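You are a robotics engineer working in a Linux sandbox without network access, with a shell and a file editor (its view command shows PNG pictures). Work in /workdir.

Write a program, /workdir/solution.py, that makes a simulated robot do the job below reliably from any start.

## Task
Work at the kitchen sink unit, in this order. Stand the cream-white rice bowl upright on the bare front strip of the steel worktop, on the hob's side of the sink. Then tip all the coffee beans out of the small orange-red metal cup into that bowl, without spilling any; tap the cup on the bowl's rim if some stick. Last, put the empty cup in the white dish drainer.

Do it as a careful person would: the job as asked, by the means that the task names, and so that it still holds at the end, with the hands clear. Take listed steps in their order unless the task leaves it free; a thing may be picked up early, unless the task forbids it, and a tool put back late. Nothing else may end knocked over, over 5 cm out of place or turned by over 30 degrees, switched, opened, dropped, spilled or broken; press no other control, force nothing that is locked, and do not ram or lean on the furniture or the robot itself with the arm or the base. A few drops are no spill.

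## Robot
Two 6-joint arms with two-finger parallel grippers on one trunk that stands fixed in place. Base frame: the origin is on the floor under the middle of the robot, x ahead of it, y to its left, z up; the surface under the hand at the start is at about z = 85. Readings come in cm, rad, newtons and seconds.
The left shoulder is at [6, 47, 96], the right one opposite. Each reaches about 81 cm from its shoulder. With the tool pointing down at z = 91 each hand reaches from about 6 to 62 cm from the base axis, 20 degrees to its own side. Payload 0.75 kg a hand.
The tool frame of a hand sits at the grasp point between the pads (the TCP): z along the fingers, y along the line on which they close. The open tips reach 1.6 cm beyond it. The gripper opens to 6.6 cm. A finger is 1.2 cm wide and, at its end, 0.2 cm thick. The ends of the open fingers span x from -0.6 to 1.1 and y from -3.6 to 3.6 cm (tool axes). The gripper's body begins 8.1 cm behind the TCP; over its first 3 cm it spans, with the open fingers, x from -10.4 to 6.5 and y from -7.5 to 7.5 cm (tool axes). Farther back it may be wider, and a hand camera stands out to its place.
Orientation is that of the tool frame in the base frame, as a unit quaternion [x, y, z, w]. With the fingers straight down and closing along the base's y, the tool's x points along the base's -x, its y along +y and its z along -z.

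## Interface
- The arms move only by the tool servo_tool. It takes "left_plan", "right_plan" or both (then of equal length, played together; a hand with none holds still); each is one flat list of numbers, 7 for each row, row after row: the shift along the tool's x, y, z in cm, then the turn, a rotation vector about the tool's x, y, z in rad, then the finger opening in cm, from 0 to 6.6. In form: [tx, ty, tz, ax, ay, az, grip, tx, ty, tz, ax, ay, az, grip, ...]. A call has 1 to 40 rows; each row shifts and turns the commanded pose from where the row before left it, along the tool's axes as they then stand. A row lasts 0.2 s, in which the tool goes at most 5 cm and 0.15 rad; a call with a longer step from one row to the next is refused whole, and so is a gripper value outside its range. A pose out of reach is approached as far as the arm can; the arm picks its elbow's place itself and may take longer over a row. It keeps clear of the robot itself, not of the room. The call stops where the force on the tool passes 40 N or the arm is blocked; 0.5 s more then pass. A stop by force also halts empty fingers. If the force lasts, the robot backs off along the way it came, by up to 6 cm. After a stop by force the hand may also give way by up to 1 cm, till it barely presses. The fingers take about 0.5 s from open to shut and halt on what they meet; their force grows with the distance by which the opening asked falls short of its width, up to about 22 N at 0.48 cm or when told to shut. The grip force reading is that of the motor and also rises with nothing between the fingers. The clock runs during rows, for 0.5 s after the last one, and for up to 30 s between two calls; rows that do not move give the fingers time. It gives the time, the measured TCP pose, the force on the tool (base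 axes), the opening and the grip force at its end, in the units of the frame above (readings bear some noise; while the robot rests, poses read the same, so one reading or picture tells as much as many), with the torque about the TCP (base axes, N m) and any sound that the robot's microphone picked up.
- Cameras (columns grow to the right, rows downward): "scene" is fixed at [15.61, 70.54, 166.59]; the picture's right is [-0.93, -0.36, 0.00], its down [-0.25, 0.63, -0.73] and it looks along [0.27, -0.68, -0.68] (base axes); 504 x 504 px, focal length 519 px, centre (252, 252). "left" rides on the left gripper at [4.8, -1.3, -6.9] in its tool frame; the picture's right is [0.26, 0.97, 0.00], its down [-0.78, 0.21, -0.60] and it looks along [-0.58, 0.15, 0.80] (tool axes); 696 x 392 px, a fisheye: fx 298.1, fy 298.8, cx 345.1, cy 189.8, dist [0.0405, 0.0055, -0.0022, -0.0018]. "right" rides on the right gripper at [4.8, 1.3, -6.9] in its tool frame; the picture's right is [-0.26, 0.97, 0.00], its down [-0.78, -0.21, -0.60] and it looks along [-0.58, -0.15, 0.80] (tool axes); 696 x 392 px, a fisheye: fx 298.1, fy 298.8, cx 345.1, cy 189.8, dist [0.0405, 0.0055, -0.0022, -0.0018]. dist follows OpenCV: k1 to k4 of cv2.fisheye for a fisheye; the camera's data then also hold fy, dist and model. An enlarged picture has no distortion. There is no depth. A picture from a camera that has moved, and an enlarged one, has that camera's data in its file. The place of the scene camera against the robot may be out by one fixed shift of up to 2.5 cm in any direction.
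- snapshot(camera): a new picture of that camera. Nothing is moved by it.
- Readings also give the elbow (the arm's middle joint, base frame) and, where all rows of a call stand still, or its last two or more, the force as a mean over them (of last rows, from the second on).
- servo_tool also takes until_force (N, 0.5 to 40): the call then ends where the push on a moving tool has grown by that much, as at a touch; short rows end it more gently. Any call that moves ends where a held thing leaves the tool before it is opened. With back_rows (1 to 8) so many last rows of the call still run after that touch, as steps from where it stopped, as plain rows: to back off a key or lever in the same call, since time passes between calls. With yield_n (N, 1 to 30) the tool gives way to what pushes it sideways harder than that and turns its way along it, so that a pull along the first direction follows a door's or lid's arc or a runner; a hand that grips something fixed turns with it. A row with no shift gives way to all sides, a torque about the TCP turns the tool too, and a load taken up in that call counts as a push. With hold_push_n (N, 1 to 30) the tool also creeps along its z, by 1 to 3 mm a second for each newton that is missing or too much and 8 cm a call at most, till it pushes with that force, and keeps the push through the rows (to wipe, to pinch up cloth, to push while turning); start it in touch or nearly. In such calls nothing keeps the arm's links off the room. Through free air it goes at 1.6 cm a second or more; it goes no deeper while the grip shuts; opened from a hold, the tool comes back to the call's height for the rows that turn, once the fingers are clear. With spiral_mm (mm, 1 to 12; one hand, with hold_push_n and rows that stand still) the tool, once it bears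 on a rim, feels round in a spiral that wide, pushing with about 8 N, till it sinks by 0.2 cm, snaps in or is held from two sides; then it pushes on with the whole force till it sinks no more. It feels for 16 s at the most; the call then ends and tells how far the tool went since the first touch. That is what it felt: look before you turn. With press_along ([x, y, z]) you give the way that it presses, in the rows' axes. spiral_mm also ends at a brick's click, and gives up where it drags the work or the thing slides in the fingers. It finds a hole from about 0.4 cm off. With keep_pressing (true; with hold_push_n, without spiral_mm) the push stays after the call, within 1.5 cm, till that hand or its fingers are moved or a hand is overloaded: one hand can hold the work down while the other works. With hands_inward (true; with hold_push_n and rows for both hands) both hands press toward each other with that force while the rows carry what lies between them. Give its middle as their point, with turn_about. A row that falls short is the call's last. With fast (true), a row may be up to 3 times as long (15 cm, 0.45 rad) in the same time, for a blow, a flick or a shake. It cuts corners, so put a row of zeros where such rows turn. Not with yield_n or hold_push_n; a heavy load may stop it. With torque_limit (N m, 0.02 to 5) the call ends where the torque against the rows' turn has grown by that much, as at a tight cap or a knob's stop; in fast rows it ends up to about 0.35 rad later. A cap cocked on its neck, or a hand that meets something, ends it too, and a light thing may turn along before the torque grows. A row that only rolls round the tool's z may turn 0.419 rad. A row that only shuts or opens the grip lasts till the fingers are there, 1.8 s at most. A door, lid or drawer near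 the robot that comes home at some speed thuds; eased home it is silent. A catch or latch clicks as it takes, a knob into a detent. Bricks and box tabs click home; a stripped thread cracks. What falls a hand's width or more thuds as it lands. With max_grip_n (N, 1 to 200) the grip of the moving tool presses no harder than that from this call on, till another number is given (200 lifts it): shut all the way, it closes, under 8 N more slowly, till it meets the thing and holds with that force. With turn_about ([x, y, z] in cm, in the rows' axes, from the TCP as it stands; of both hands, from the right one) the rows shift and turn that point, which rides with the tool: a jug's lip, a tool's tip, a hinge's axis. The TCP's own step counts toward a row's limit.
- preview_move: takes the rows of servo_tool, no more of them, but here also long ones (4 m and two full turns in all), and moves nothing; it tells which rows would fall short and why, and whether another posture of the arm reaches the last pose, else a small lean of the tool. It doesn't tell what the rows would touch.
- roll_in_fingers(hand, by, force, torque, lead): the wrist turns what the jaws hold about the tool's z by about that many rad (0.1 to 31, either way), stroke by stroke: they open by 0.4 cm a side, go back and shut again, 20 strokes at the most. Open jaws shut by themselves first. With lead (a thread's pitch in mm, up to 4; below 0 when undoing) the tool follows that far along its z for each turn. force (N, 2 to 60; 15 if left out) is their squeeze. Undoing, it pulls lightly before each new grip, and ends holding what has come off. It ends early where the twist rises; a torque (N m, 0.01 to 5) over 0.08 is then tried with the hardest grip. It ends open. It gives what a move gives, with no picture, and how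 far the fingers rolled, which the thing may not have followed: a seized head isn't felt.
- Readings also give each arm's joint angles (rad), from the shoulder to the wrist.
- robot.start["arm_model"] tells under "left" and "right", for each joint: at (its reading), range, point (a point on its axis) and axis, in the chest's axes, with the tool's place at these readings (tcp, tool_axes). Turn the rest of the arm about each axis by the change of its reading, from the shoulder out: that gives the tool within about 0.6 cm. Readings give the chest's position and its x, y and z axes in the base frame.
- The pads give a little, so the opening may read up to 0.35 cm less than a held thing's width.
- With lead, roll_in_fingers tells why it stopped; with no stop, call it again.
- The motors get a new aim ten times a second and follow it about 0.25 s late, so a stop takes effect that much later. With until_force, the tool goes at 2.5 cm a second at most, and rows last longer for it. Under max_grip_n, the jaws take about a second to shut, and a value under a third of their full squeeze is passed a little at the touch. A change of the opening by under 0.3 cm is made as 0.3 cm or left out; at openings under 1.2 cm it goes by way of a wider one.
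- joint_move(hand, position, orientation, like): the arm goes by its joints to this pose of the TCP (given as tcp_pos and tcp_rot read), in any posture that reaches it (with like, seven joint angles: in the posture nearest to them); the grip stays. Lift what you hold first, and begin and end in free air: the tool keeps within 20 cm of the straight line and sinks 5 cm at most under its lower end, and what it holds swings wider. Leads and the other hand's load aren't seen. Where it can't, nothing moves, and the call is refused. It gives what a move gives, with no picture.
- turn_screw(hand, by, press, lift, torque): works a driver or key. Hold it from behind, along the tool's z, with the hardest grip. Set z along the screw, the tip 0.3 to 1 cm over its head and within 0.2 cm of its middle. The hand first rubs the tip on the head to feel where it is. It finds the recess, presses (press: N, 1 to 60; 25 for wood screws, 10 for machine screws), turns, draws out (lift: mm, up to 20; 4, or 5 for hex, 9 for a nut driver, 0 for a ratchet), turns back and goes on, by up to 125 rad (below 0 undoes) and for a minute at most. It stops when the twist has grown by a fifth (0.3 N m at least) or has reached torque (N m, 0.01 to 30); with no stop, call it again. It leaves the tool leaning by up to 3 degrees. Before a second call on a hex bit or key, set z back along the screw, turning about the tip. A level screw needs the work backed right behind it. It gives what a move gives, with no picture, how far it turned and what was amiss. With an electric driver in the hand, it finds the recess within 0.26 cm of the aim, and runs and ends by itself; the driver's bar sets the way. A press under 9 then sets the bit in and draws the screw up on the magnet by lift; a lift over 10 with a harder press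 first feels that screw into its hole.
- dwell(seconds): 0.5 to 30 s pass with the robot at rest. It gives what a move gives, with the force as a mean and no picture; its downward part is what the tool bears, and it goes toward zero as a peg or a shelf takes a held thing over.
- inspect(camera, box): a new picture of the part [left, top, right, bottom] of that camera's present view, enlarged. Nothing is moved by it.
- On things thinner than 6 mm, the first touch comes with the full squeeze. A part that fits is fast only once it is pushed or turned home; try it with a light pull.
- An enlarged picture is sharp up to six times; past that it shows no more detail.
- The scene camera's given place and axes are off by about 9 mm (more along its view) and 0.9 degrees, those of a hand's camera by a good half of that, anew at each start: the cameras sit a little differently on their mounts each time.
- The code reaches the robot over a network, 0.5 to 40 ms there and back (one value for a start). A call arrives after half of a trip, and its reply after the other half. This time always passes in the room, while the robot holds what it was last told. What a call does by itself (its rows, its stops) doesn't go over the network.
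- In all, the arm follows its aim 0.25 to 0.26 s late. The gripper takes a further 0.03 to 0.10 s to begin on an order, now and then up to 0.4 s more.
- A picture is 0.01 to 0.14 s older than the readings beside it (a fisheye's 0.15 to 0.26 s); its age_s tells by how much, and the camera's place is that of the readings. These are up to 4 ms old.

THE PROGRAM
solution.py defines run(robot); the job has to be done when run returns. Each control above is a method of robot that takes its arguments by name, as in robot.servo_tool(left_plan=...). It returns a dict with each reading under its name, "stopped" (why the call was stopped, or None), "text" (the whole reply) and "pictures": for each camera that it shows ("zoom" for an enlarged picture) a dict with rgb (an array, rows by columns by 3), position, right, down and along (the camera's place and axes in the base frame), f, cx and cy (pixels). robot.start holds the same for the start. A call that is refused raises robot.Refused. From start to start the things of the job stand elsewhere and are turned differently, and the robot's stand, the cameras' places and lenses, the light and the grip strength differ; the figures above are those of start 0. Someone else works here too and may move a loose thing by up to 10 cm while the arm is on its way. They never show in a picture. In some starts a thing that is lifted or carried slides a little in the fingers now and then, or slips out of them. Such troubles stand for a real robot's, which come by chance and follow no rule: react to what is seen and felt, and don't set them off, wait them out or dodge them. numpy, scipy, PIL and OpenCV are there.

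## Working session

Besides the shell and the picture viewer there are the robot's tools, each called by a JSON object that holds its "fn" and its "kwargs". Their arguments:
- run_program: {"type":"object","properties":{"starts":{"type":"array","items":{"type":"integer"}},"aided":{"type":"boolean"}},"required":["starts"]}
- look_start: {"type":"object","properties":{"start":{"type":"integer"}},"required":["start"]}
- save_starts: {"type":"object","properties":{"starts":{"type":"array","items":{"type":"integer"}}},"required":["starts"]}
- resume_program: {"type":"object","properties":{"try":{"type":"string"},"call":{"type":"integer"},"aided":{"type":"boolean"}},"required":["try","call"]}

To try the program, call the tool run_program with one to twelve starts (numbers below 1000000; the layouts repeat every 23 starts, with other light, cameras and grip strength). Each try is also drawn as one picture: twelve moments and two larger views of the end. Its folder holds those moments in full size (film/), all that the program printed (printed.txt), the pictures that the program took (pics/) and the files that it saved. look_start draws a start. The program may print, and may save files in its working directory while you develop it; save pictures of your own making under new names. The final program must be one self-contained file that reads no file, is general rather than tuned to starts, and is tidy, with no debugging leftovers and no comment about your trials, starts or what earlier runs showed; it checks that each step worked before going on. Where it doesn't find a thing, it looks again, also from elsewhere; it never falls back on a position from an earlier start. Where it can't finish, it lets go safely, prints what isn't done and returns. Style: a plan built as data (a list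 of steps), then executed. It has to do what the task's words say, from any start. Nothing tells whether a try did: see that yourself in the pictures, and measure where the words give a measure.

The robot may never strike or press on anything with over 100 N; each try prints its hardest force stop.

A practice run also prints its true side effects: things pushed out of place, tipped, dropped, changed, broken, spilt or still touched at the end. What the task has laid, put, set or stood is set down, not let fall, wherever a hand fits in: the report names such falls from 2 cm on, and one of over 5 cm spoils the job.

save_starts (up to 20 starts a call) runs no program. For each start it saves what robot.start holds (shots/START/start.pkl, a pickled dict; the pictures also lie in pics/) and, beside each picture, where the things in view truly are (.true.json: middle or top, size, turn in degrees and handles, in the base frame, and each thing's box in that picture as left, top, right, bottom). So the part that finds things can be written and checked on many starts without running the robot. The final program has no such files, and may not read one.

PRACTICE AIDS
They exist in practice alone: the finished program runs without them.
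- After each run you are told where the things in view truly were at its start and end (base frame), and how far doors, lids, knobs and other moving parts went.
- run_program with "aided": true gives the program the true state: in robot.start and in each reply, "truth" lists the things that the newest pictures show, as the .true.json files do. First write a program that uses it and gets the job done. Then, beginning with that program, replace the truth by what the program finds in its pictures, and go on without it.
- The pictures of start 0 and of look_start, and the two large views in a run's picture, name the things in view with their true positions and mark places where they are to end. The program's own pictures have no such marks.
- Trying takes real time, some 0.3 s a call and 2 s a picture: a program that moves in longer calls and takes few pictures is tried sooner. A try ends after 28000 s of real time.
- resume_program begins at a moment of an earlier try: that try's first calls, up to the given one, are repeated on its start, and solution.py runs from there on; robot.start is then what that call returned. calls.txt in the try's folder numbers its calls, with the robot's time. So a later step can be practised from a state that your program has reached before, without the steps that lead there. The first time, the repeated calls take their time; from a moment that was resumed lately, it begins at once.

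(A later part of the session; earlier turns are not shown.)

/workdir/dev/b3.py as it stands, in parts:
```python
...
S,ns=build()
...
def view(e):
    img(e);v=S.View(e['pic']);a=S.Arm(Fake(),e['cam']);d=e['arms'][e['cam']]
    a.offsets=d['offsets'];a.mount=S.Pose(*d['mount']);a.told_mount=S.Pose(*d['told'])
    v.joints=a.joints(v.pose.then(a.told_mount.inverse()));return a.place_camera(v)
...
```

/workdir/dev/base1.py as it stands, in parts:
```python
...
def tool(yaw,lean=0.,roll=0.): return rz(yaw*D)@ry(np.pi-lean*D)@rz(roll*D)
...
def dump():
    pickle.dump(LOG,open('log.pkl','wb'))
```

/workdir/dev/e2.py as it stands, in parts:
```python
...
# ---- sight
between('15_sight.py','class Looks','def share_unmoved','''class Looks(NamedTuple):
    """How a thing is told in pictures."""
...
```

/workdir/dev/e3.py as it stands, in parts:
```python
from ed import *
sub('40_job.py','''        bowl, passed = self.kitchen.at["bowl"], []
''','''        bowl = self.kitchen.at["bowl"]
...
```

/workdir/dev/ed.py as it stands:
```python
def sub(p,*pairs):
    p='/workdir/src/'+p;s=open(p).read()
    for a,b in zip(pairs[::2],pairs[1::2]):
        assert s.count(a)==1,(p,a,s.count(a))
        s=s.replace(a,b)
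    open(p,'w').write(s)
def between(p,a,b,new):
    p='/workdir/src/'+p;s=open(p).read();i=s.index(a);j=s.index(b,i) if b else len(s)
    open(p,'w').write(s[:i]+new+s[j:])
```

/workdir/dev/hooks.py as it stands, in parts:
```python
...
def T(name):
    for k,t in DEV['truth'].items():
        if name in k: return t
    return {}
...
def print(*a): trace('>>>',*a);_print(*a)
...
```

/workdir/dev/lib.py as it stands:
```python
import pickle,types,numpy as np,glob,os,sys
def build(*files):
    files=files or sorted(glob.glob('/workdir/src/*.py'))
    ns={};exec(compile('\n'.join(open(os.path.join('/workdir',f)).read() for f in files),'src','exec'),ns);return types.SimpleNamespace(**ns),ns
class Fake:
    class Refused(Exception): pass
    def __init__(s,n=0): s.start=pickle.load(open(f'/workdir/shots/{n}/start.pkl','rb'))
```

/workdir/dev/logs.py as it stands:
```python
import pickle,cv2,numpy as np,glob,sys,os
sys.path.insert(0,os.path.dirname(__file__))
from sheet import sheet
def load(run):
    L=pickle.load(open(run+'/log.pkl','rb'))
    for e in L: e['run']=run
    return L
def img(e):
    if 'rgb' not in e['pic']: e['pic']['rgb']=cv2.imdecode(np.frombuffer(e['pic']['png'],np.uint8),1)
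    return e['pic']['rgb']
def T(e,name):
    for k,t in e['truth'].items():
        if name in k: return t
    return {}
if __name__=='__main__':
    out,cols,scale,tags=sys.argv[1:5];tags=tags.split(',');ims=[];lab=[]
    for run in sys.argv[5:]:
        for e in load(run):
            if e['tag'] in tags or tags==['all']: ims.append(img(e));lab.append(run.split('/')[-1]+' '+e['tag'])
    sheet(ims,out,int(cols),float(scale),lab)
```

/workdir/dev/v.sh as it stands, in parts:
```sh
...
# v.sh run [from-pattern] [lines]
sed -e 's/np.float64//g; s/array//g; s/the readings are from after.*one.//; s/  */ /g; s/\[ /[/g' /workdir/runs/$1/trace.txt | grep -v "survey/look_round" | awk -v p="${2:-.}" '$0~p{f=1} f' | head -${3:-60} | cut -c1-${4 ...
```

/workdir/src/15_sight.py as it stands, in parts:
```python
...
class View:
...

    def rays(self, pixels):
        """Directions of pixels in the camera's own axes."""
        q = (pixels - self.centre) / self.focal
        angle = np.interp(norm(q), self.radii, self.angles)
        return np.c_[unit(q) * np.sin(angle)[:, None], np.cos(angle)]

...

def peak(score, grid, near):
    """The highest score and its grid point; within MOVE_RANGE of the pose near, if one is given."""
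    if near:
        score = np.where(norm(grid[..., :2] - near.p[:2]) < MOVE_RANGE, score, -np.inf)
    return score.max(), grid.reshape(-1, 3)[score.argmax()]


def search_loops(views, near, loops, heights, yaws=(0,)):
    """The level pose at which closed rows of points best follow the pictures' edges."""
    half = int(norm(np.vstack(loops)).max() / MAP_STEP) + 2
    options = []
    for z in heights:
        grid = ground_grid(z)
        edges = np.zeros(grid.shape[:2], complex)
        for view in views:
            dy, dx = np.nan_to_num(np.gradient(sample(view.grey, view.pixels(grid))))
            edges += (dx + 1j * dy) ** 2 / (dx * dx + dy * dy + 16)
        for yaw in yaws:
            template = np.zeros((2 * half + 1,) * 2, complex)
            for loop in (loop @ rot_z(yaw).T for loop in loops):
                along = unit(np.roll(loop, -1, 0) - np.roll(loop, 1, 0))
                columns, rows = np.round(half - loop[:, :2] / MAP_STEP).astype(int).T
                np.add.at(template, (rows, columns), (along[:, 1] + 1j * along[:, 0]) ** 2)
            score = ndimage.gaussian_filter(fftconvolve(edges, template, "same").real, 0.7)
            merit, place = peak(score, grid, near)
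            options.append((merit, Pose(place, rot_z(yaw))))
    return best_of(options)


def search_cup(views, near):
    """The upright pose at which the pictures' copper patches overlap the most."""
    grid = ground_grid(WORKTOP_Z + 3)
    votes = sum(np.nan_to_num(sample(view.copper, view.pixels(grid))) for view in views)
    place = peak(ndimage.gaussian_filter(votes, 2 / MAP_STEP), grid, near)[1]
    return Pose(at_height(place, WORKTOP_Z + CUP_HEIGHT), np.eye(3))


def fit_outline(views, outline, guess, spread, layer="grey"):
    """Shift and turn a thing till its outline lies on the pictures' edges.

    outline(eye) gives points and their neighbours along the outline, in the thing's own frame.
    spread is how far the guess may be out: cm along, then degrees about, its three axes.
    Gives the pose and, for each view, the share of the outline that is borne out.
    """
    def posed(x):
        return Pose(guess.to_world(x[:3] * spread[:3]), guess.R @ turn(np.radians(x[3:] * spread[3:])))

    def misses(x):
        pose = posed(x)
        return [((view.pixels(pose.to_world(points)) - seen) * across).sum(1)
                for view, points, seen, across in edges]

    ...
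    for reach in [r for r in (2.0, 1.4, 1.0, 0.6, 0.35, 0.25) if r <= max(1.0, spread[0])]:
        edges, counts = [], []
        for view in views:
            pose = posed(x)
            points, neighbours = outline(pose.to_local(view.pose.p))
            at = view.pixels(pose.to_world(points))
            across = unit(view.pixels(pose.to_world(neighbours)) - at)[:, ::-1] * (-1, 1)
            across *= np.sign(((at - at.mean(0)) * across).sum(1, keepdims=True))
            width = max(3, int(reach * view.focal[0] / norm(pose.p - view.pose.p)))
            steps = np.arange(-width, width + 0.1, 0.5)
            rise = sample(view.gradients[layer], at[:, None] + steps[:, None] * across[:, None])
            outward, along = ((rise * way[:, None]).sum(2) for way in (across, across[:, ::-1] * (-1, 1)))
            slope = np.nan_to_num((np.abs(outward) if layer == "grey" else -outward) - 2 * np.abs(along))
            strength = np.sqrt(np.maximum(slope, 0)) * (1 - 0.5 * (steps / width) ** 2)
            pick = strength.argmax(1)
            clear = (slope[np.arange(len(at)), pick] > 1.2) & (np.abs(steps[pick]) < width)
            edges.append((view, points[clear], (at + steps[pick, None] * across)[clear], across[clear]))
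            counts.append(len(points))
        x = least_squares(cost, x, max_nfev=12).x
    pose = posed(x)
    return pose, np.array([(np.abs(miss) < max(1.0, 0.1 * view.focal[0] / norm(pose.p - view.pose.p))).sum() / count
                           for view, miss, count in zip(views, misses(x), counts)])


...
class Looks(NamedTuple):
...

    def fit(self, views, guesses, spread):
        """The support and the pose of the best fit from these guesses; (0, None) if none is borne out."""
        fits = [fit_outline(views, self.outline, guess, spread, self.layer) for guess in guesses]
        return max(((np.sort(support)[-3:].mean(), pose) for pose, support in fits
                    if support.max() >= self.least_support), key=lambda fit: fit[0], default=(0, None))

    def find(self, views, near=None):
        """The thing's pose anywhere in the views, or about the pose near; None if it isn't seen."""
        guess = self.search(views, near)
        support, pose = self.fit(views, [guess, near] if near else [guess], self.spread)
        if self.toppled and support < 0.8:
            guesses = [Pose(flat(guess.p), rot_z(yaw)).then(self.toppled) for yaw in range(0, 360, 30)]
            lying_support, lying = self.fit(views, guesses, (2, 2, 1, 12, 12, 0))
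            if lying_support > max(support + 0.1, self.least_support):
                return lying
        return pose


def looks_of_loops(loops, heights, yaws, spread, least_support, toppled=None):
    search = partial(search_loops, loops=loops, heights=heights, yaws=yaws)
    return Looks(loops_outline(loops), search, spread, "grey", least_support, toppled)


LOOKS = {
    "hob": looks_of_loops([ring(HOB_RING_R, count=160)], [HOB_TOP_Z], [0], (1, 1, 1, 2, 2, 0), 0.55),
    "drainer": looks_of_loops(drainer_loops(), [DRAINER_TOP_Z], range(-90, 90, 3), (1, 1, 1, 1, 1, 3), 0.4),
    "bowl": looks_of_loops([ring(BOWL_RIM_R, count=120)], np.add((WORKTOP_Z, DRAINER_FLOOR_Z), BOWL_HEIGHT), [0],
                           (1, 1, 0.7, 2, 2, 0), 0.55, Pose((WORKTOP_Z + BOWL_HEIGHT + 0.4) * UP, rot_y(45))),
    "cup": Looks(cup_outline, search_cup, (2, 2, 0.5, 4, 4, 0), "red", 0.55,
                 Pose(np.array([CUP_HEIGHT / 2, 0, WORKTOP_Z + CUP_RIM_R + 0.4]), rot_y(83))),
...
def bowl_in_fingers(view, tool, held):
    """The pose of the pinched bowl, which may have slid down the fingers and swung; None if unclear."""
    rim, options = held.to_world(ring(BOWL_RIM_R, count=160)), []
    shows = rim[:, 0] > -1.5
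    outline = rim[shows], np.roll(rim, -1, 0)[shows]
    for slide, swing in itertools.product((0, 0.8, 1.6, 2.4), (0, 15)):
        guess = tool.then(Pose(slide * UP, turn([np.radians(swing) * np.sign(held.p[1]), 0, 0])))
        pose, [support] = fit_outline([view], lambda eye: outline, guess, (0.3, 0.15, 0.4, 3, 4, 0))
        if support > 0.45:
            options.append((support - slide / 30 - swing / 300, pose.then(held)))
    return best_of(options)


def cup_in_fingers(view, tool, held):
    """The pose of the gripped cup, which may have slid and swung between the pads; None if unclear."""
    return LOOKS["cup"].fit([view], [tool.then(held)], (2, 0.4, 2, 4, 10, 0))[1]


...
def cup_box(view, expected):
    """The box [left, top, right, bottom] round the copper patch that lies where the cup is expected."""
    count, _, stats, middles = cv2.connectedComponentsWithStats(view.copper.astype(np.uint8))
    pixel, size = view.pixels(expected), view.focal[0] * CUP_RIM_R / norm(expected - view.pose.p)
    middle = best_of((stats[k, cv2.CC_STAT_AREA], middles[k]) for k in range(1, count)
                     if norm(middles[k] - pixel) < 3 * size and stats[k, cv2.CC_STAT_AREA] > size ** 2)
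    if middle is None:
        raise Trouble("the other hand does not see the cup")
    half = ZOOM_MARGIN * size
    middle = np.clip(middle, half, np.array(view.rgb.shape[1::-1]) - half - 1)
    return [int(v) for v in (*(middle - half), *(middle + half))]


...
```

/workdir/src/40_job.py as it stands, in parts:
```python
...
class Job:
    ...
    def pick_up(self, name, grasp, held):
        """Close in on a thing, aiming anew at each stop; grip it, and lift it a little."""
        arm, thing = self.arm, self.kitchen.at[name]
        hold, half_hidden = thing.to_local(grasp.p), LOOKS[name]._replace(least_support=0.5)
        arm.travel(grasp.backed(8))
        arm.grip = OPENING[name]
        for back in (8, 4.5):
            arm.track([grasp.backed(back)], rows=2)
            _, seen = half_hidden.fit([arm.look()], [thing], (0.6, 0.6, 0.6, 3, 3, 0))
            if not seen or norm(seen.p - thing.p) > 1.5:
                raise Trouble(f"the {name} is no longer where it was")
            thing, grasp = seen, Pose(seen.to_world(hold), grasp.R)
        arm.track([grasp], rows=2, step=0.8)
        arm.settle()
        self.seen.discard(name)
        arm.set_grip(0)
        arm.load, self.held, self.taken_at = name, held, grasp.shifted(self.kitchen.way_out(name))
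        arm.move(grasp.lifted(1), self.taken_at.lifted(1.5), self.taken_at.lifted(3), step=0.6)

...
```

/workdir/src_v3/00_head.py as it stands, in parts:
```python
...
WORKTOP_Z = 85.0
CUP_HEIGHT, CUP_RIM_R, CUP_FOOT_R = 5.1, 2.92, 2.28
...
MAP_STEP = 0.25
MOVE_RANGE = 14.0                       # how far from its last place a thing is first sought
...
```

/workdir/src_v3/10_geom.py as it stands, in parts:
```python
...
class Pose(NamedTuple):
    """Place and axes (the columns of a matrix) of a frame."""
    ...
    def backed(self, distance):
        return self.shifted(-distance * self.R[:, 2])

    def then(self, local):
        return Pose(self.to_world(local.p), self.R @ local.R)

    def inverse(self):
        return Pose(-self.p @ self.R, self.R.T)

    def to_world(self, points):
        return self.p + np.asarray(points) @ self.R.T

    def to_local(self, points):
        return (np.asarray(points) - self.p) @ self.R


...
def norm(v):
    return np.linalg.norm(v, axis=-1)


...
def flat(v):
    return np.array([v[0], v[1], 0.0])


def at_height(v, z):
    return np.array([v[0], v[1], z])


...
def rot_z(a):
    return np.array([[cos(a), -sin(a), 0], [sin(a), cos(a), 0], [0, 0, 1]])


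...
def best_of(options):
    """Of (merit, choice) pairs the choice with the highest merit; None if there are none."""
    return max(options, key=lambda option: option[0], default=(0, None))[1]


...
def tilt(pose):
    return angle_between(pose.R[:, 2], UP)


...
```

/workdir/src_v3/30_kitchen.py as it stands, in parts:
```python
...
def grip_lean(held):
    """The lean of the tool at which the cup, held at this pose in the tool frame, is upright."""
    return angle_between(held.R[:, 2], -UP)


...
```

View /tmp/s.png

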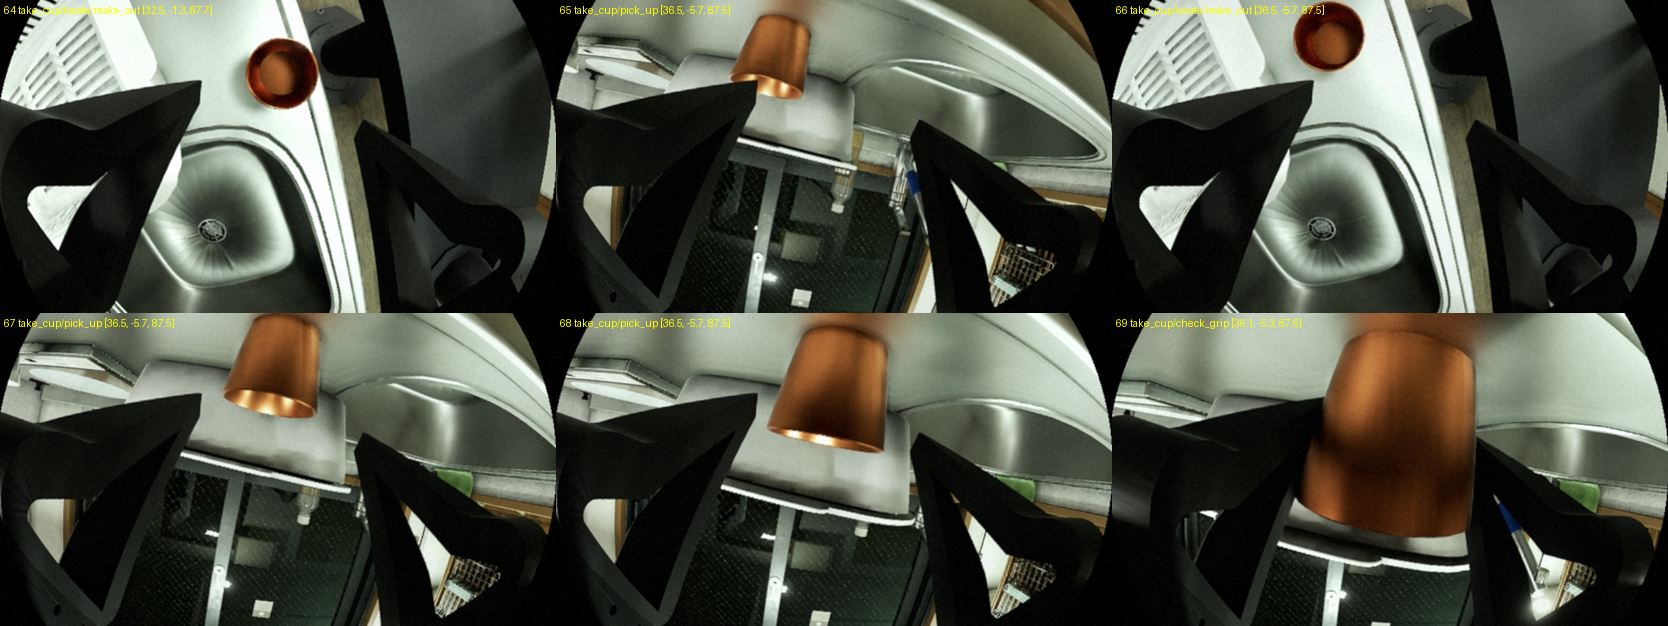

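```bash
cd /workdir/dev && cat > c3.py <<'E'
# supports in look-rounds: true finds and the best false finds
from b3 import *
from multiprocessing import Pool
NAMES={'bowl':'rice bowl','cup':'bean cup','drainer':'drainer'}
def work(r):
    L=load(r);out=[];k=0
    while k<len(L):
        if 'look_round' not in L[k]['tag']: k+=1;continue
        E=L[k:k+11];nxt=L[k+11];k+=11
        for e in E: e['arms']=nxt['arms']
        V=[view(e) for e in E];t=E[-1]
        for name,lk in S.LOOKS.items():
            if name in('bowl','cup') and (T(t,NAMES[name]).get('tilt',0)>10 or T(t,NAMES[name])['centre'][2]>92): continue
            g=lk.search(V,None);p,s=S.fit_outline(V,lk.outline,g,lk.spread,lk.layer)
            true=np.array(T(t,NAMES[name])['centre'][:2]) if name!='hob' else np.array(T(t,'drainer')['centre'][:2])+(2.2,-33.8)
            ok=S.norm(p.p[:2]-true)<3.5
            out.append((r.split('/')[-1],k,E[0]['cam'],name,ok,np.sort(s)[::-1][:3],p.p))
            if name=='bowl':
                old=ns['peak']
                ns['peak']=lambda score,grid,near:old(np.where(S.norm(grid[...,:2]-true)>5,score,-np.inf),grid,near)
                g=lk.search(V,None);p,s=S.fit_outline(V,lk.outline,g,lk.spread,lk.layer)
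                if S.norm(p.p[:2]-true)>3.5: out.append((r.split('/')[-1],k,E[0]['cam'],'masked',False,np.sort(s)[::-1][:3],p.p))
                G=[S.Pose(S.flat(g.p),S.rot_z(y)).then(lk.toppled) for y in range(0,360,60)]
                F=[S.fit_outline(V,lk.outline,x,(2,2,1,12,12,0)) for x in G];p,s=max(F,key=lambda f:f[1].max())
                if S.norm(p.p[:2]-true)>3.5: out.append((r.split('/')[-1],k,E[0]['cam'],'masked toppled',False,np.sort(s)[::-1][:3],p.p))
                ns['peak']=old
    return out
if __name__=='__main__':
    R=sum(Pool(2).map(work,sorted(glob.glob('/workdir/runs/01[78]*')+glob.glob('/workdir/runs/020*'))),[])
    pickle.dump(R,open('/tmp/c3.pkl','wb'))
    for name in ('hob','drainer','bowl','cup','masked','masked toppled'):
        for ok in (True,False):
            Q=np.array([r[5] for r in R if r[3]==name and r[4]==ok])
            if len(Q): print(name,ok,len(Q),'min',Q.min(0),'10%',np.percentile(Q,10,axis=0),'median',np.median(Q,0),'max',Q.max(0))
    for r in R:
        if not r[3].startswith('masked') and (not r[4] or r[5][0]<0.65): print(r)
E
time python3 c3.py
```

```text
hob True 37 min [0.56 0.55 0.47] 10% [0.88 0.62 0.57] median [1.   1.   0.95] max [1. 1. 1.]
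drainer True 37 min [0.31 0.26 0.25] 10% [0.42 0.4  0.38] median [0.66 0.62 0.59] max [0.83 0.7  0.69]
bowl True 33 min [0.52 0.47 0.33] 10% [0.76 0.72 0.68] median [0.88 0.78 0.76] max [0.99 0.94 0.89]
bowl False 4 min [0.29 0.27 0.23] 10% [0.3  0.28 0.25] median [0.43 0.37 0.35] max [0.56 0.47 0.45]
cup True 31 min [0.63 0.42 0.21] 10% [0.76 0.56 0.39] median [0.92 0.89 0.87] max [1.   0.97 0.96]
masked False 37 min [0.28 0.24 0.17] 10% [0.31 0.28 0.25] median [0.44 0.37 0.32] max [0.63 0.47 0.45]
masked toppled False 37 min [0.38 0.21 0.19] 10% [0.4  0.29 0.24] median [0.49 0.36 0.31] max [0.97 0.57 0.47]
('017_start13', 12, 'right', 'drainer', np.True_, array([0.6 , 0.59, 0.52]), array([53.66, 18.58, 94.31]))
('017_start20', 12, 'right', 'cup', np.True_, array([0.63, 0.54, 0.38]), array([ 26.64, -16.31,  89.99]))
('017_start43', 12, 'right', 'drainer', np.True_, array([0.6 , 0.58, 0.51]), array([53.49, -5.68, 94.2 ]))
('017_start43', 12, 'right', 'cup', np.True_, array([0.65, 0.42, 0.39]), array([ 26.76, -16.32,  89.85]))
('018_start48', 12, 'right', 'drainer', np.True_, array([0.65, 0.61, 0.56]), array([53.44, -6.4 , 94.24]))
('018_start50', 12, 'right', 'drainer', np.True_, array([0.63, 0.6 , 0.59]), array([59.04, -2.84, 94.88]))
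('018_start52', 12, 'right', 'drainer', np.True_, array([0.59, 0.57, 0.56]), array([60.14, -7.23, 94.36]))
('018_start55', 12, 'right', 'drainer', np.True_, array([0.58, 0.55, 0.55]), array([60.3 , -2.23, 94.52]))
('020_start12', 45, 'left', 'hob', np.True_, array([0.62, 0.59, 0.47]), array([ 56.82, -30.62,  87.1 ]))
('020_start12', 45, 'left', 'drainer', np.True_, array([0.31, 0.29, 0.25]), array([54.29,  2.87, 94.67]))
('020_start12', 45, 'left', 'bowl', np.False_, array([0.56, 0.47, 0.45]), array([75.42, 30.04, 92.49]))
('020_start12', 61, 'right', 'drainer', np.True_, array([0.65, 0.63, 0.62]), array([54.51,  2.71, 94.23]))
('020_start12', 76, 'left', 'hob', np.True_, array([0.56, 0.55, 0.52]), array([ 56.93, -30.68,  86.93]))
('020_start12', 76, 'left', 'drainer', np.True_, array([0.33, 0.26, 0.26]), array([54.5 ,  2.69, 94.94]))
('020_start12', 76, 'left', 'bowl', np.False_, array([0.53, 0.43, 0.41]), array([74.65, 29.42, 92.66]))
('020_start12', 89, 'right', 'drainer', np.True_, array([0.63, 0.63, 0.62]), array([54.49,  2.67, 94.6 ]))
('020_start14', 32, 'left', 'drainer', np.True_, array([0.44, 0.41, 0.4 ]), array([53.94, -1.91, 94.25]))
('020_start14', 86, 'right', 'drainer', np.True_, array([0.37, 0.36, 0.35]), array([53.37, -3.06, 94.32]))
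('020_start14', 86, 'right', 'bowl', np.True_, array([0.52, 0.47, 0.33]), array([ 31.62, -32.72,  90.85]))
('020_start15', 12, 'right', 'drainer', np.True_, array([0.61, 0.58, 0.54]), array([55.07, -2.31, 94.66]))
('020_start4', 12, 'right', 'drainer', np.True_, array([0.64, 0.57, 0.54]), array([59.1 , -2.77, 94.78]))
('020_start6', 46, 'right', 'drainer', np.True_, array([0.38, 0.38, 0.34]), array([60.15, -7.17, 94.44]))
('020_start6', 46, 'right', 'bowl', np.False_, array([0.29, 0.27, 0.23]), array([35.08, -9.04, 90.93]))
('020_start6', 64, 'left', 'hob', np.True_, array([0.63, 0.58, 0.56]), array([ 64.12, -40.  ,  86.98]))
('020_start6', 84, 'right', 'bowl', np.False_, array([0.33, 0.3 , 0.29]), array([35.18, -8.59, 90.79]))
real	1m58.500s
user	3m20.223s
sys	0m11.592s
```

```bash
cd /workdir/dev && python3 - <<'E'
from ed import *
between('15_sight.py','def peak(','def search_loops','''def peaks(score, grid, near):
    """The scores and grid points of the local maxima; within MOVE_RANGE of the pose near, if one is given."""
    tops = score == ndimage.maximum_filter(score, int(3 / MAP_STEP))
    if near:
        tops &= norm(grid[..., :2] - near.p[:2]) < MOVE_RANGE
    return zip(score[tops], grid[tops])


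''')
sub('15_sight.py','"""The level pose at which closed rows of points best follow the pictures\' edges."""','"""The three level poses at which closed rows of points best follow the pictures\' edges."""',
'''            merit, place = peak(score, grid, near)
            options.append((merit, Pose(place, rot_z(yaw))))
    return best_of(options)''','''            options += [(merit, place, yaw) for merit, place in peaks(score, grid, near) if merit > 0]
    return [Pose(place, rot_z(yaw)) for _, place, yaw in sorted(options, key=lambda option: -option[0])[:3]]''',
'''    """The upright pose at which the pictures' copper patches overlap the most."""''','''    """The upright pose, if any, at which the pictures' copper patches overlap the most."""''',
'''    place = peak(ndimage.gaussian_filter(votes, 2 / MAP_STEP), grid, near)[1]
    return Pose(at_height(place, WORKTOP_Z + CUP_HEIGHT), np.eye(3))''',
'''    place = best_of(top for top in peaks(ndimage.gaussian_filter(votes, 2 / MAP_STEP), grid, near) if top[0] > 0.1)
    return [] if place is None else [Pose(at_height(place, WORKTOP_Z + CUP_HEIGHT), np.eye(3))]''')
between('15_sight.py','    def fit(self, views','def looks_of_loops','''    def fit(self, views, guesses, spread):
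        """The support and the pose of the best fit from these guesses; (0, None) if none is borne out."""
        fits = (fit_outline(views, self.outline, guess, spread, self.layer) for guess in guesses)
        return max((fit for fit in fits if fit[0] >= self.least_support), key=lambda fit: fit[0], default=(0, None))

    def find(self, views, near=None):
        """The thing's pose anywhere in the views, or about the pose near; None if it isn't seen."""
        guesses = self.search(views, near)
        support, pose = self.fit(views, guesses + [near] if near else guesses, self.spread)
        if self.toppled and support < 0.7:
            fallen = [Pose(flat(guess.p), rot_z(yaw)).then(self.toppled)
                      for guess in guesses[:2] for yaw in range(0, 360, 30)]
            lying_support, lying = self.fit(views, fallen, (2, 2, 1, 12, 12, 0))
            if lying_support > max(support, self.least_support) + 0.1:
                return lying
        return pose


''')
sub('15_sight.py','Gives the pose and, for each view, the share of the outline that is borne out.','Gives the support (the share of the outline that the best three views bear out) and the pose.',
'''    return pose, np.array([(np.abs(miss) < max(1.0, 0.1 * view.focal[0] / norm(pose.p - view.pose.p))).sum() / count
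                           for view, miss, count in zip(views, misses(x), counts)])''',
'''    shares = [(np.abs(miss) < max(1.0, 0.1 * view.scale(pose.p))).sum() / count
              for view, miss, count in zip(views, misses(x), counts)]
    return np.mean(sorted(shares)[-3:]), pose''',
'int(reach * view.focal[0] / norm(pose.p - view.pose.p))','int(reach * view.scale(pose.p))',
'view.focal[0] * CUP_RIM_R / norm(expected - view.pose.p)','CUP_RIM_R * view.scale(expected)',
'''    def rays(self, pixels):''','''    def scale(self, place):
        """Pixels to the centimetre at a place."""
        return self.focal[0] / norm(place - self.pose.p)

    def rays(self, pixels):''',
'pose, [support] = fit_outline','support, pose = fit_outline',
'(1, 1, 1, 2, 2, 0), 0.55)','(1, 1, 1, 2, 2, 0), 0.48)',
'(1, 1, 1, 1, 1, 3), 0.4)','(1, 1, 1, 1, 1, 3), 0.25)',
'(1, 1, 0.7, 2, 2, 0), 0.55,','(1, 1, 0.7, 2, 2, 0), 0.52,',
'"red", 0.55,','"red", 0.42,',
'''    return LOOKS["cup"].fit([view], [tool.then(held)], (2, 0.4, 2, 4, 10, 0))[1]''',
'''    guesses = [tool.then(held).backed(-slide) for slide in (0, -1, 1.2, 2.4)]
    return LOOKS["cup"].fit([view], guesses, (2, 0.4, 2, 4, 10, 0))[1]''')
sub('40_job.py','hold, half_hidden = thing.to_local(grasp.p), LOOKS[name]._replace(least_support=0.5)','hold = thing.to_local(grasp.p)','half_hidden.fit(','LOOKS[name].fit(')
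E
sed -i "s/^dev_wrap(None,'fit_outline'.*/dev_wrap(None,'fit_outline',lambda r,t,views,o,guess,*a:r[0]>0.35 and trace('      fit',r[1].p,'tilt %.0f'%tilt(r[1]),'shift',r[1].p-guess.p,'support %.2f'%r[0]))/" hooks.py
cat > c1.py <<'E'
# cup_in_fingers on all logs against the truth
from b3 import *
from multiprocessing import Pool
def work(r):
    L=load(r);out=[]
    for k,e in enumerate(L):
        tag=e['tag']
        if not tag.endswith('check_grip') or e['arms'][e['cam']]['gap']<3: continue
        v=view(e);a=e['arms'][e['cam']];tool=v.pose.then(S.Pose(*a['mount']).inverse());held=S.Pose(*e['held'])
        t=T(e,'bean cup');sup=[]
        old=ns['fit_outline']
        def f(*a): x=old(*a);sup.append(x[0]);return x
        ns['fit_outline']=f;p=S.cup_in_fingers(v,tool,held);ns['fit_outline']=old
        if not p: print('NONE',r,k,np.array(sup));continue
        h=tool.inverse().then(p)
        out.append([r.split('/')[-1],k,tag,np.array(sup),h.p,S.grip_lean(h),p.to_world([0,0,-2.55])-t['centre'],S.tilt(p)-t.get('tilt',0),a['gap'],-h.to_local([0,0,0])[2]])
    if out:
        m=np.median([o[6] for o in out],0)
        for o in out: o[6]=o[6]-m
    return out
if __name__=='__main__':
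    R=sum(Pool(2).map(work,sorted(glob.glob('/workdir/runs/01[789]*')+glob.glob('/workdir/runs/02*'))),[])
    print(len(R),np.percentile([r[3].max() for r in R],[0,2,5,10,50]),'tilt err',np.percentile([abs(r[7]) for r in R],[50,90,98]),'err',np.percentile([S.norm(r[6]) for r in R],[50,90,98]))
    for r in R:
        if r[3].max()<0.65 or S.norm(r[6])>0.9 or abs(r[7])>5 or r[9]>3: print(r[0],r[1],r[2][:22],r[3],r[4],'lean %.0f'%r[5],'err',r[6],'%.0f'%r[7],'gap',r[8],'depth %.1f'%r[9])
E
time python3 c1.py
```

```text
334 [0.54 0.64 0.7  0.77 0.87] tilt err [1.18 2.97 3.82] err [0.13 0.35 0.67]
017_start13 38 pour/check_grip [0.62 0.62 0.62 0.07] [-1.85 -0.03 -1.34] lean 58 err [ 0.03  0.04 -0.01] 3 gap 5.02 depth 2.3
017_start20 39 stow_cup/check_grip [0.58 0.49 0.57 0.2 ] [-2.54  0.04 -0.95] lean 73 err [-0.78 -0.14 -0.31] 1 gap 5.08 depth 2.7
017_start20 41 stow_cup/set_down/chec [0.59 0.21 0.81 0.21] [-2.81 -0.04 -0.75] lean 78 err [-0.67  0.65 -0.06] -2 gap 5.08 depth 2.9
017_start44 36 empty_cup/pour/tap/che [0.9  0.36 0.9  0.21] [-2.86  0.06 -1.68] lean 54 err [ 0.03 -0.11  0.07] 3 gap 4.8 depth 3.3
017_start44 40 empty_cup/pour/check_g [0.91 0.23 0.78 0.31] [-3.51  0.13 -2.37] lean 46 err [0.25 0.02 0.03] -2 gap 4.71 depth 4.2
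017_start44 41 empty_cup/pour/check_g [0.67 0.6  0.18 0.1 ] [-3.5   0.07 -2.28] lean 48 err [-0.03 -0.   -0.02] 1 gap 4.71 depth 4.1
017_start44 42 empty_cup/pour/check_g [0.7  0.7  0.69 0.15] [-3.78  0.15 -2.45] lean 49 err [-0.05  0.13 -0.04] 1 gap 4.65 depth 4.5
017_start44 43 empty_cup/pour/check_g [0.72 0.73 0.22 0.23] [-3.78  0.04 -2.58] lean 45 err [-0.08  0.08 -0.  ] -3 gap 4.65 depth 4.5
017_start44 44 empty_cup/pour/check_g [0.58 0.54 0.26 0.18] [-3.78  0.05 -2.55] lean 46 err [-0.05  0.05 -0.04] -2 gap 4.65 depth 4.5
017_start44 45 empty_cup/pour/tap/che [0.79 0.72 0.3  0.19] [-3.77  0.12 -2.5 ] lean 48 err [-0.05  0.03 -0.04] -0 gap 4.65 depth 4.5
017_start44 48 stow_cup/check_grip [0.74 0.77 0.7  0.52] [-3.77  0.14 -2.54] lean 47 err [0.26 0.15 0.03] 1 gap 4.65 depth 4.5
017_start44 50 stow_cup/set_down/chec [0.81 0.82 0.8  0.17] [-4.14  0.13 -2.87] lean 45 err [ 0.44 -0.15 -0.05] -0 gap 4.5 depth 5.0
018_start46 25 pour/check_grip [0.64 0.27 0.65 0.12] [-1.67  0.07 -1.03] lean 55 err [-0.09  0.02  0.07] 0 gap 5.24 depth 2.0
018_start49 32 stow_cup/set_down/chec [0.88 0.36 0.82 0.22] [-2.58  0.07 -1.96] lean 61 err [ 0.14 -0.17  0.03] 2 gap 4.76 depth 3.2
018_start50 30 stow_cup/check_grip [0.87 0.9  0.85 0.32] [-2.36 -0.01 -2.47] lean 43 err [ 0.08  0.   -0.04] -0 gap 4.78 depth 3.4
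018_start50 32 stow_cup/set_down/chec [0.87 0.91 0.93 0.23] [-2.38  0.   -2.42] lean 43 err [ 0.21 -0.15  0.12] -2 gap 4.78 depth 3.4
018_start52 40 stow_cup/check_grip [0.82 0.83 0.29 0.13] [-2.49  0.04 -1.78] lean 61 err [-0.14  0.02 -0.15] -1 gap 4.83 depth 3.0
018_start52 42 stow_cup/set_down/chec [0.8  0.81 0.82 0.15] [-2.49  0.03 -1.74] lean 62 err [-0.1   0.06 -0.05] 0 gap 4.83 depth 3.0
019_start1 28 pour/check_grip [0.63 0.65 0.63 0.12] [-1.56 -0.   -0.92] lean 60 err [-0.22  0.02 -0.11] 1 gap 5.17 depth 1.8
019_start4 32 stow_cup/set_down/chec [0.87 0.87 0.87 0.22] [-2.47  0.07 -1.99] lean 49 err [ 0.22 -0.08  0.24] -3 gap 4.79 depth 3.2
020_start14 86 stow_cup/check_grip [0.26 0.18 0.69 0.69] [-3.33 -0.   -2.38] lean 62 err [-0.1   0.04  0.13] 1 gap 4.56 depth 4.1
020_start14 88 stow_cup/set_down/chec [0.22 0.16 0.76 0.76] [-3.58  0.13 -2.57] lean 61 err [-0.18  0.28  0.13] 0 gap 4.49 depth 4.4
020_start4 38 take_cup/check_grip [0.54 0.21 0.53 0.18] [-1.68 -0.16 -0.26] lean 71 err [ 0.14  0.   -0.41] -170 gap 5.28 depth 1.7
020_start4 39 stow_cup/check_grip [0.51 0.6  0.69 0.19] [-1.72 -0.37  0.63] lean 92 err [-0.12  0.   -0.43] -149 gap 5.28 depth 1.8
020_start4 41 stow_cup/set_down/chec [0.54 0.52 0.1  0.11] [-0.9  -0.   -0.01] lean 73 err [ 0.24 -0.26 -0.28] -169 gap 5.05 depth 0.9
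020_start6 32 stow_cup/check_grip [0.21 0.18 0.59 0.27] [-3.29  0.01 -3.09] lean 55 err [-0.16  0.07 -0.09] 0 gap 4.48 depth 4.5
020_start6 46 take_bowl/put_back/set [0.09 0.04 0.18 0.55] [-3.72  0.04 -3.28] lean 59 err [-0.27 -0.08 -0.07] -0 gap 4.4 depth 4.9
020_start6 69 take_cup/check_grip [0.81 0.83 0.41 0.29] [-1.56  0.21 -1.08] lean 56 err [0.85 0.9  0.07] 0 gap 5.2 depth 1.9
020_start6 70 stow_cup/check_grip [0.86 0.85 0.42 0.25] [-1.55  0.21 -1.08] lean 56 err [0.93 0.88 0.1 ] 1 gap 5.2 depth 1.9
020_start6 71 survey/put_back/set_do [0.94 0.94 0.88 0.21] [-1.54  0.15 -1.15] lean 55 err [0.91 0.77 0.16] 0 gap 5.16 depth 1.9
real	0m43.276s
user	1m17.323s
sys	0m0.447s
```

```bash
cd /workdir && sed -e 's/np.float64//g; s/array//g; s/the readings are from after.*one.//; s/  */ /g; s/\[ /[/g' runs/020_start14/trace.txt | awk '/pick_up/{f=1} f' | grep -v " fit " | grep -v "PIC" | grep -v "look_round p" | head -120 | cut -c1-190
```

```text
39 r 59.7 take_bowl/pick_up/travel/move p [44.53 -6.67 97.18] -goal [0.31 0.19 -1.76] F [18. 19. 3.] gap 6.59 B [51.0, -2.1, 89.0] 1 C [27.8, -5.9, 87.7] 5
40 r 61.0 take_bowl/pick_up/track p [44.22 -6.98 97.83] -goal [-0.01 -0.12 -1.1 ] F [2. 1. -8.] gap 3.51 B [51.0, -2.1, 89.0] 1 C [27.8, -5.9, 87.7] 5
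41 r 61.9 take_bowl/pick_up p [44.23 -6.97 97.9 ] -goal [0. -0.11 -1.04] F [2. 2. -7.] gap 3.51 B [51.0, -2.1, 89.0] 1 C [27.8, -5.9, 87.7] 5
43 r 62.9 take_bowl/pick_up/track p [44.42 -6.71 98.31] -goal [-0.23 -0.19 0.93] F [-9. -10. -6.] gap 3.51 B [51.0, -2.1, 89.0] 1 C [27.8, -5.9, 87.7] 5
44 r 63.8 take_bowl/pick_up/track p [45.07 -6.02 97.49] -goal [-0.01 0.16 1.67] F [-3. -2. 4.] gap 3.51 B [51.0, -2.1, 89.0] 1 C [27.8, -5.9, 87.7] 5
45 r 64.6 take_bowl/pick_up/track p [45.31 -5.76 95.92] -goal [0.02 0.25 0.87] F [2. 3. 6.] gap 3.51 B [51.0, -2.1, 89.0] 1 C [27.8, -5.9, 87.7] 5
46 r 65.5 take_bowl/pick_up p [45.28 -5.81 95.73] -goal [-0.01 0.2 0.68] F [1. 2. 6.] gap 3.51 B [51.0, -2.1, 89.0] 1 C [27.8, -5.9, 87.7] 5
48 r 66.5 take_bowl/pick_up/track p [45.59 -5.55 94.04] -goal [-0.06 0.17 0.39] F [2. 3. 7.] gap 3.51 B [51.0, -2.1, 89.0] 1 C [27.8, -5.9, 87.7] 5
49 r 67.5 take_bowl/pick_up/track p [45.96 -5.41 92.27] -goal [-0.05 0.01 0.03] F [2. 3. 6.] gap 3.51 B [51.0, -2.1, 89.0] 1 C [27.8, -5.9, 87.7] 5
50 r 68.5 take_bowl/pick_up/track p [46.37 -5.23 90.64] -goal [-0.01 -0.1 -0.2 ] F [-3. 0. 4.] gap 3.51 B [51.0, -2.1, 89.0] 1 C [27.8, -5.9, 87.7] 5
51 r 69.4 take_bowl/pick_up/settle p [46.41 -5.22 90.63] -goal [0.04 -0.09 -0.21] F [-9. -10. -0.] gap 3.51 B [51.0, -2.1, 89.0] 1 C [27.8, -5.9, 87.7] 5
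52 r 70.3 take_bowl/pick_up/settle p [46.38 -5.26 90.67] -goal [0. -0.13 -0.17] F [-14. -15. -1.] gap 3.51 B [51.0, -2.1, 89.0] 1 C [27.8, -5.9, 87.7] 5
53 r 71.3 take_bowl/pick_up/settle p [46.36 -5.27 90.76] -goal [-0.02 -0.14 -0.08] F [-15. -16. -3.] gap 3.51 B [51.0, -2.1, 89.0] 1 C [27.8, -5.9, 87.7] 5
54 r 72.2 take_bowl/pick_up/settle p [46.4 -5.13 90.93] -goal [0.02 0. 0.09] F [-15. -17. -2.] gap 3.51 B [51.0, -2.1, 89.0] 1 C [27.8, -5.9, 87.7] 5
55 r 73.9 take_bowl/pick_up/set_grip p [46.43 -5.05 90.98] -goal [0.05 0.08 0.14] F [-10. -11. 0.] gap 0.51 B [51.0, -2.2, 89.0] 1 C [27.8, -5.9, 87.7] 5
56 r 75.7 take_bowl/pick_up/move p [46.19 -5.28 92.14] -goal [-0.19 -0.15 -1.7 ] F [-8. -9. -8.] gap 0.51 B [50.7, -2.5, 89.9] 2 C [27.8, -5.9, 87.7] 5
57 r 78.4 take_bowl/move p [45.22 -5.95 100.69] -goal [0.1 0.23 -2.31] F [-2. -2. -2.] gap 0.0 ['stopped in row 10 (right hand): the held thing left the tool; the commanded pose is now the m
>>> Trouble, trying to take the bowl: the bowl is not between the fingers.
58 r 79.9 recover/move p [45.22 -5.96 100.67] -goal [0. -0.01 -0.02] F [6. 6. 3.] gap 3.51 B [46.8, -5.6, 89.0] 1 C [27.8, -5.9, 87.7] 5
59 r 83.9 take_bowl/locate/make_out/travel/move p [46.13 -5.81 102.83] -goal [-0.19 -0.03 0.53] F [-19. -18. -9.] gap 6.59 B [46.8, -5.6, 89.0] 1 C [27.8, -5.9, 87.7] 5
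60 r 84.8 take_bowl/locate/make_out p [46.15 -5.8 102.85] -goal [-0.17 -0.02 0.55] F [-17. -18. -8.] gap 6.59 B [46.8, -5.6, 89.0] 1 C [27.8, -5.9, 87.7] 5
 NOTE bowl [42.08 9.82 90.17] tilt 2 true [46.8, -5.6, 89.0]
 UNMOVED 0.58
 PLAN cup_grasp right 0.1s [(([27.28, -5.61, 88.41]), '33/52')]
 PLAN stowage right 1.1s (([57.25, -2.79, 89.4 ]), '0/55')
 PLAN cup_grasp left 0.1s [(([27.28, -5.61, 88.41]), '-36/50')]
 PLAN stowage left 1.0s (([55.98, -4.48, 89.4 ]), '-30/55')
 PLAN pour right 0.1s (-30, -1)
 PLAN bowl_move right 0.2s [(([42.08, 4.47, 89.32]), '90/23'), (([29.03, -37.47, 90.05]), '60/23')]
63 r 94.0 take_bowl/pick_up/travel/move p [42.32 1.35 97.27] -goal [0.24 0.01 0.58] F [6. 7. 6.] gap 6.59 B [46.8, -5.6, 89.0] 1 C [27.8, -5.9, 87.7] 5
64 r 94.7 take_bowl/pick_up/track p [42.18 1.35 96.43] -goal [0.11 0.01 -0.26] F [10. 10. 6.] gap 3.51 B [46.8, -5.6, 89.0] 1 C [27.8, -5.9, 87.7] 5
65 r 95.6 take_bowl/pick_up p [42.15 1.36 96.36] -goal [0.08 0.02 -0.33] F [10. 9. 6.] gap 3.51 B [46.8, -5.6, 89.0] 1 C [27.8, -5.9, 87.7] 5
>>> Trouble, trying to take the bowl: the bowl is no longer where it was.
67 r 97.5 recover/move p [41.94 1.21 99.69] -goal [0.04 -0.12 0.19] F [-3. -3. -1.] gap 3.51 B [46.8, -5.6, 89.0] 1 C [27.8, -5.9, 87.7] 5
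68 r 103.5 take_bowl/locate/make_out/travel/move p [39.81 5.2 98.05] -goal [0.24 0.09 -1.77] F [19. 30. 5.] gap 6.59 B [46.8, -5.6, 89.0] 1 C [27.8, -5.9, 87.7] 5
69 r 104.5 take_bowl/locate/make_out p [39.8 5.2 98.05] -goal [0.23 0.09 -1.77] F [18. 28. 4.] gap 6.59 B [46.8, -5.6, 89.0] 1 C [27.8, -5.9, 87.7] 5
 NOTE bowl [44.14 7.59 91.02] tilt 2 true [46.8, -5.6, 89.0]
 UNMOVED 0.47
 PLAN cup_grasp right 0.1s [(([27.28, -5.61, 88.41]), '33/52')]
 PLAN stowage right 1.1s (([57.25, -2.79, 89.4 ]), '0/55')
 PLAN cup_grasp left 0.1s [(([27.28, -5.61, 88.41]), '-36/50')]
 PLAN stowage left 1.0s (([55.98, -4.48, 89.4 ]), '-30/55')
 PLAN bowl_move right 0.1s None
>>> Trouble, trying to take the bowl: the right arm has no way to move the bowl.
72 r 109.0 recover/move p [39.74 5.17 98.14] -goal [0.17 0.06 -1.68] F [15. 22. 2.] gap 6.59 B [46.8, -5.6, 89.0] 1 C [27.8, -5.9, 87.7] 5
73 r 113.5 survey/park/travel/move p [24.29 -44.12 115.83] -goal [0.29 -0.12 -0.17] F [11. 2. 9.] gap 6.59 B [46.8, -5.6, 89.0] 1 C [27.8, -5.9, 87.7] 5
75 l 116.1 survey/find_all/look_round/travel/move p [29.69 22.22 111.49] -goal [-0.31 0.22 -0.51] F [-9. 11. -8.] gap 6.59 B [46.8, -5.6, 89.0] 1 C [27.8, -5.9, 87.7] 5
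78 l 119.2 survey/find_all/look_round/travel/move p [32.63 4.29 108.16] -goal [-0.37 0.29 -0.84] F [-12. 21. -11.] gap 6.59 B [46.8, -5.6, 89.0] 1 C [27.8, -5.9, 87.7] 5
81 l 122.3 survey/find_all/look_round/travel/move p [30.94 12.64 104.54] -goal [-0.06 -0.36 -1.46] F [6. -17. 4.] gap 6.59 B [46.8, -5.6, 89.0] 1 C [27.8, -5.9, 87.7] 5
84 l 127.0 survey/find_all/look_round/travel/move p [32.06 27.65 108.24] -goal [0.06 -0.35 -0.76] F [7. -12. 6.] gap 6.59 B [46.8, -5.6, 89.0] 1 C [27.8, -5.9, 87.7] 5
87 l 130.1 survey/find_all/look_round/travel/move p [45.51 17.91 110.68] -goal [-0.49 -0.09 -0.32] F [-14. 11. -10.] gap 6.59 B [46.8, -5.6, 89.0] 1 C [27.8, -5.9, 87.7] 5
90 l 132.9 survey/find_all/look_round/travel/move p [45.93 24.47 105.66] -goal [-0.07 -0.53 -1.34] F [14. -8. 5.] gap 6.59 B [46.8, -5.6, 89.0] 1 C [27.8, -5.9, 87.7] 5
93 l 138.4 survey/find_all/look_round/travel/move p [34.96 25.92 106.96] -goal [-0.04 -0.08 -1.04] F [-4. 1. -8.] gap 6.59 B [46.8, -5.6, 89.0] 1 C [27.8, -5.9, 87.7] 5
96 l 143.1 survey/find_all/look_round/travel/move p [25.1 21.97 108.32] -goal [0.1 -0.03 -0.68] F [12. -6. 6.] gap 6.59 B [46.8, -5.6, 89.0] 1 C [27.8, -5.9, 87.7] 5
99 l 146.6 survey/find_all/look_round/travel/move p [30.74 13.39 105.61] -goal [-0.26 0.39 -0.39] F [-5. 8. -0.] gap 6.59 B [46.8, -5.6, 89.0] 1 C [27.8, -5.9, 87.7] 5
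102 l 153.4 survey/find_all/look_round/travel/move p [47.72 5.86 104.38] -goal [-0.28 -0.14 -0.62] F [-22. 22. -13.] gap 6.59 B [46.8, -5.6, 89.0] 1 C [27.8, -5.9, 87.7] 5
105 l 156.1 survey/find_all/look_round/travel/move p [33.05 7.61 101.84] -goal [0.05 -0.39 -2.16] F [8. -9. -1.] gap 6.59 B [46.8, -5.6, 89.0] 1 C [27.8, -5.9, 87.7] 5
 CAL [0. 0.85 0.66 -3.19 -0.47 0.52] [0.18 -0.17 -0.29] 3.1s
 NOTE hob [55.78 -36.68 85.95] tilt 1 true [32.0, -33.0, 85.0]
 NOTE drainer [53.95 -1.89 94.27] tilt 1 true [54.7, -2.3, 90.1]
 NOTE bowl [46.07 -6.5 91.27] tilt 1 true [46.8, -5.6, 89.0]
 NOTE cup [27.41 -6.32 89.84] tilt 7 true [27.8, -5.9, 87.7]
108 l 165.1 take_bowl/locate/make_out/travel/move p [42.25 -1.64 101.12] -goal [-0.38 -0.22 -0.26] F [-0. -2. 6.] gap 6.59 B [46.8, -5.6, 89.0] 1 C [27.8, -5.9, 87.7] 5
109 l 166.1 take_bowl/locate/make_out p [42.26 -1.62 101.09] -goal [-0.37 -0.2 -0.29] F [1. -1. 6.] gap 6.59 B [46.8, -5.6, 89.0] 1 C [27.8, -5.9, 87.7] 5
 NOTE bowl [46.18 -6.61 91.18] tilt 1 true [46.8, -5.6, 89.0]
 PLAN cup_grasp left 0.1s [(([27.2 , -6.39, 88.05]), '-39/51')]
 PLAN stowage left 1.1s (([55.99, -6.17, 89.4 ]), '-30/55')
 PLAN cup_grasp right 0.1s [(([27.2 , -6.39, 88.05]), '31/48')]
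 PLAN stowage right 1.2s (([57.11, -3.01, 89.4 ]), '0/55')
 PLAN pour left 0.0s None
 PLAN pour right 0.1s (-30, -1)
 PLAN pour left 0.0s None
 PLAN pour right 0.1s (-40, -1)
 PLAN pour left 0.0s None
 PLAN pour right 0.1s (-30, -1)
 PLAN pour left 0.0s None
 PLAN pour right 0.1s (-50, -1)
 PLAN pour left 0.0s None
 PLAN pour right 0.1s (-20, -1)
 PLAN pour left 0.0s None
 PLAN pour right 0.1s (-40, -1)
 PLAN pour left 0.0s None
 PLAN pour right 0.1s (-60, -1)
 PLAN pour left 0.0s None
 PLAN pour right 0.1s (-10, -1)
 PLAN pour left 0.0s None
 PLAN pour right 0.1s (-50, -1)
 PLAN pour left 0.0s None
 PLAN pour right 0.1s (-30, -1)
 PLAN pour left 0.0s None
 PLAN pour right 0.1s (-70, -1)
 PLAN pour left 0.0s None
 PLAN pour right 0.1s (0, -1)
 PLAN pour left 0.0s None
 PLAN pour right 0.1s (-60, -1)
 PLAN pour left 0.0s None
 PLAN pour right 0.1s (-20, -1)
 PLAN pour left 0.0s None
 PLAN pour right 0.1s (-70, -1)
 PLAN pour left 0.0s None
 PLAN pour right 0.1s (-70, -1)
 PLAN pour left 0.0s None
 PLAN pour right 0.1s (-10, -1)
 PLAN pour left 0.0s None
 PLAN pour right 0.1s (-80, -1)
 PLAN pour left 0.0s None
 PLAN pour right 0.1s (-80, -1)
 PLAN pour left 0.0s None
 PLAN pour right 0.1s (80, 1)
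 PLAN pour left 0.0s None
 PLAN pour right 0.1s (0, -1)
 PLAN pour left 0.0s None
 PLAN pour right 0.1s (-80, -1)
 PLAN pour left 0.0s None
 PLAN pour right 0.1s (70, 1)
 PLAN pour left 0.0s None
 PLAN pour right 0.1s (-90, -1)
 PLAN pour left 0.0s None
 PLAN pour right 0.1s (70, 1)
 PLAN pour left 0.0s None
```

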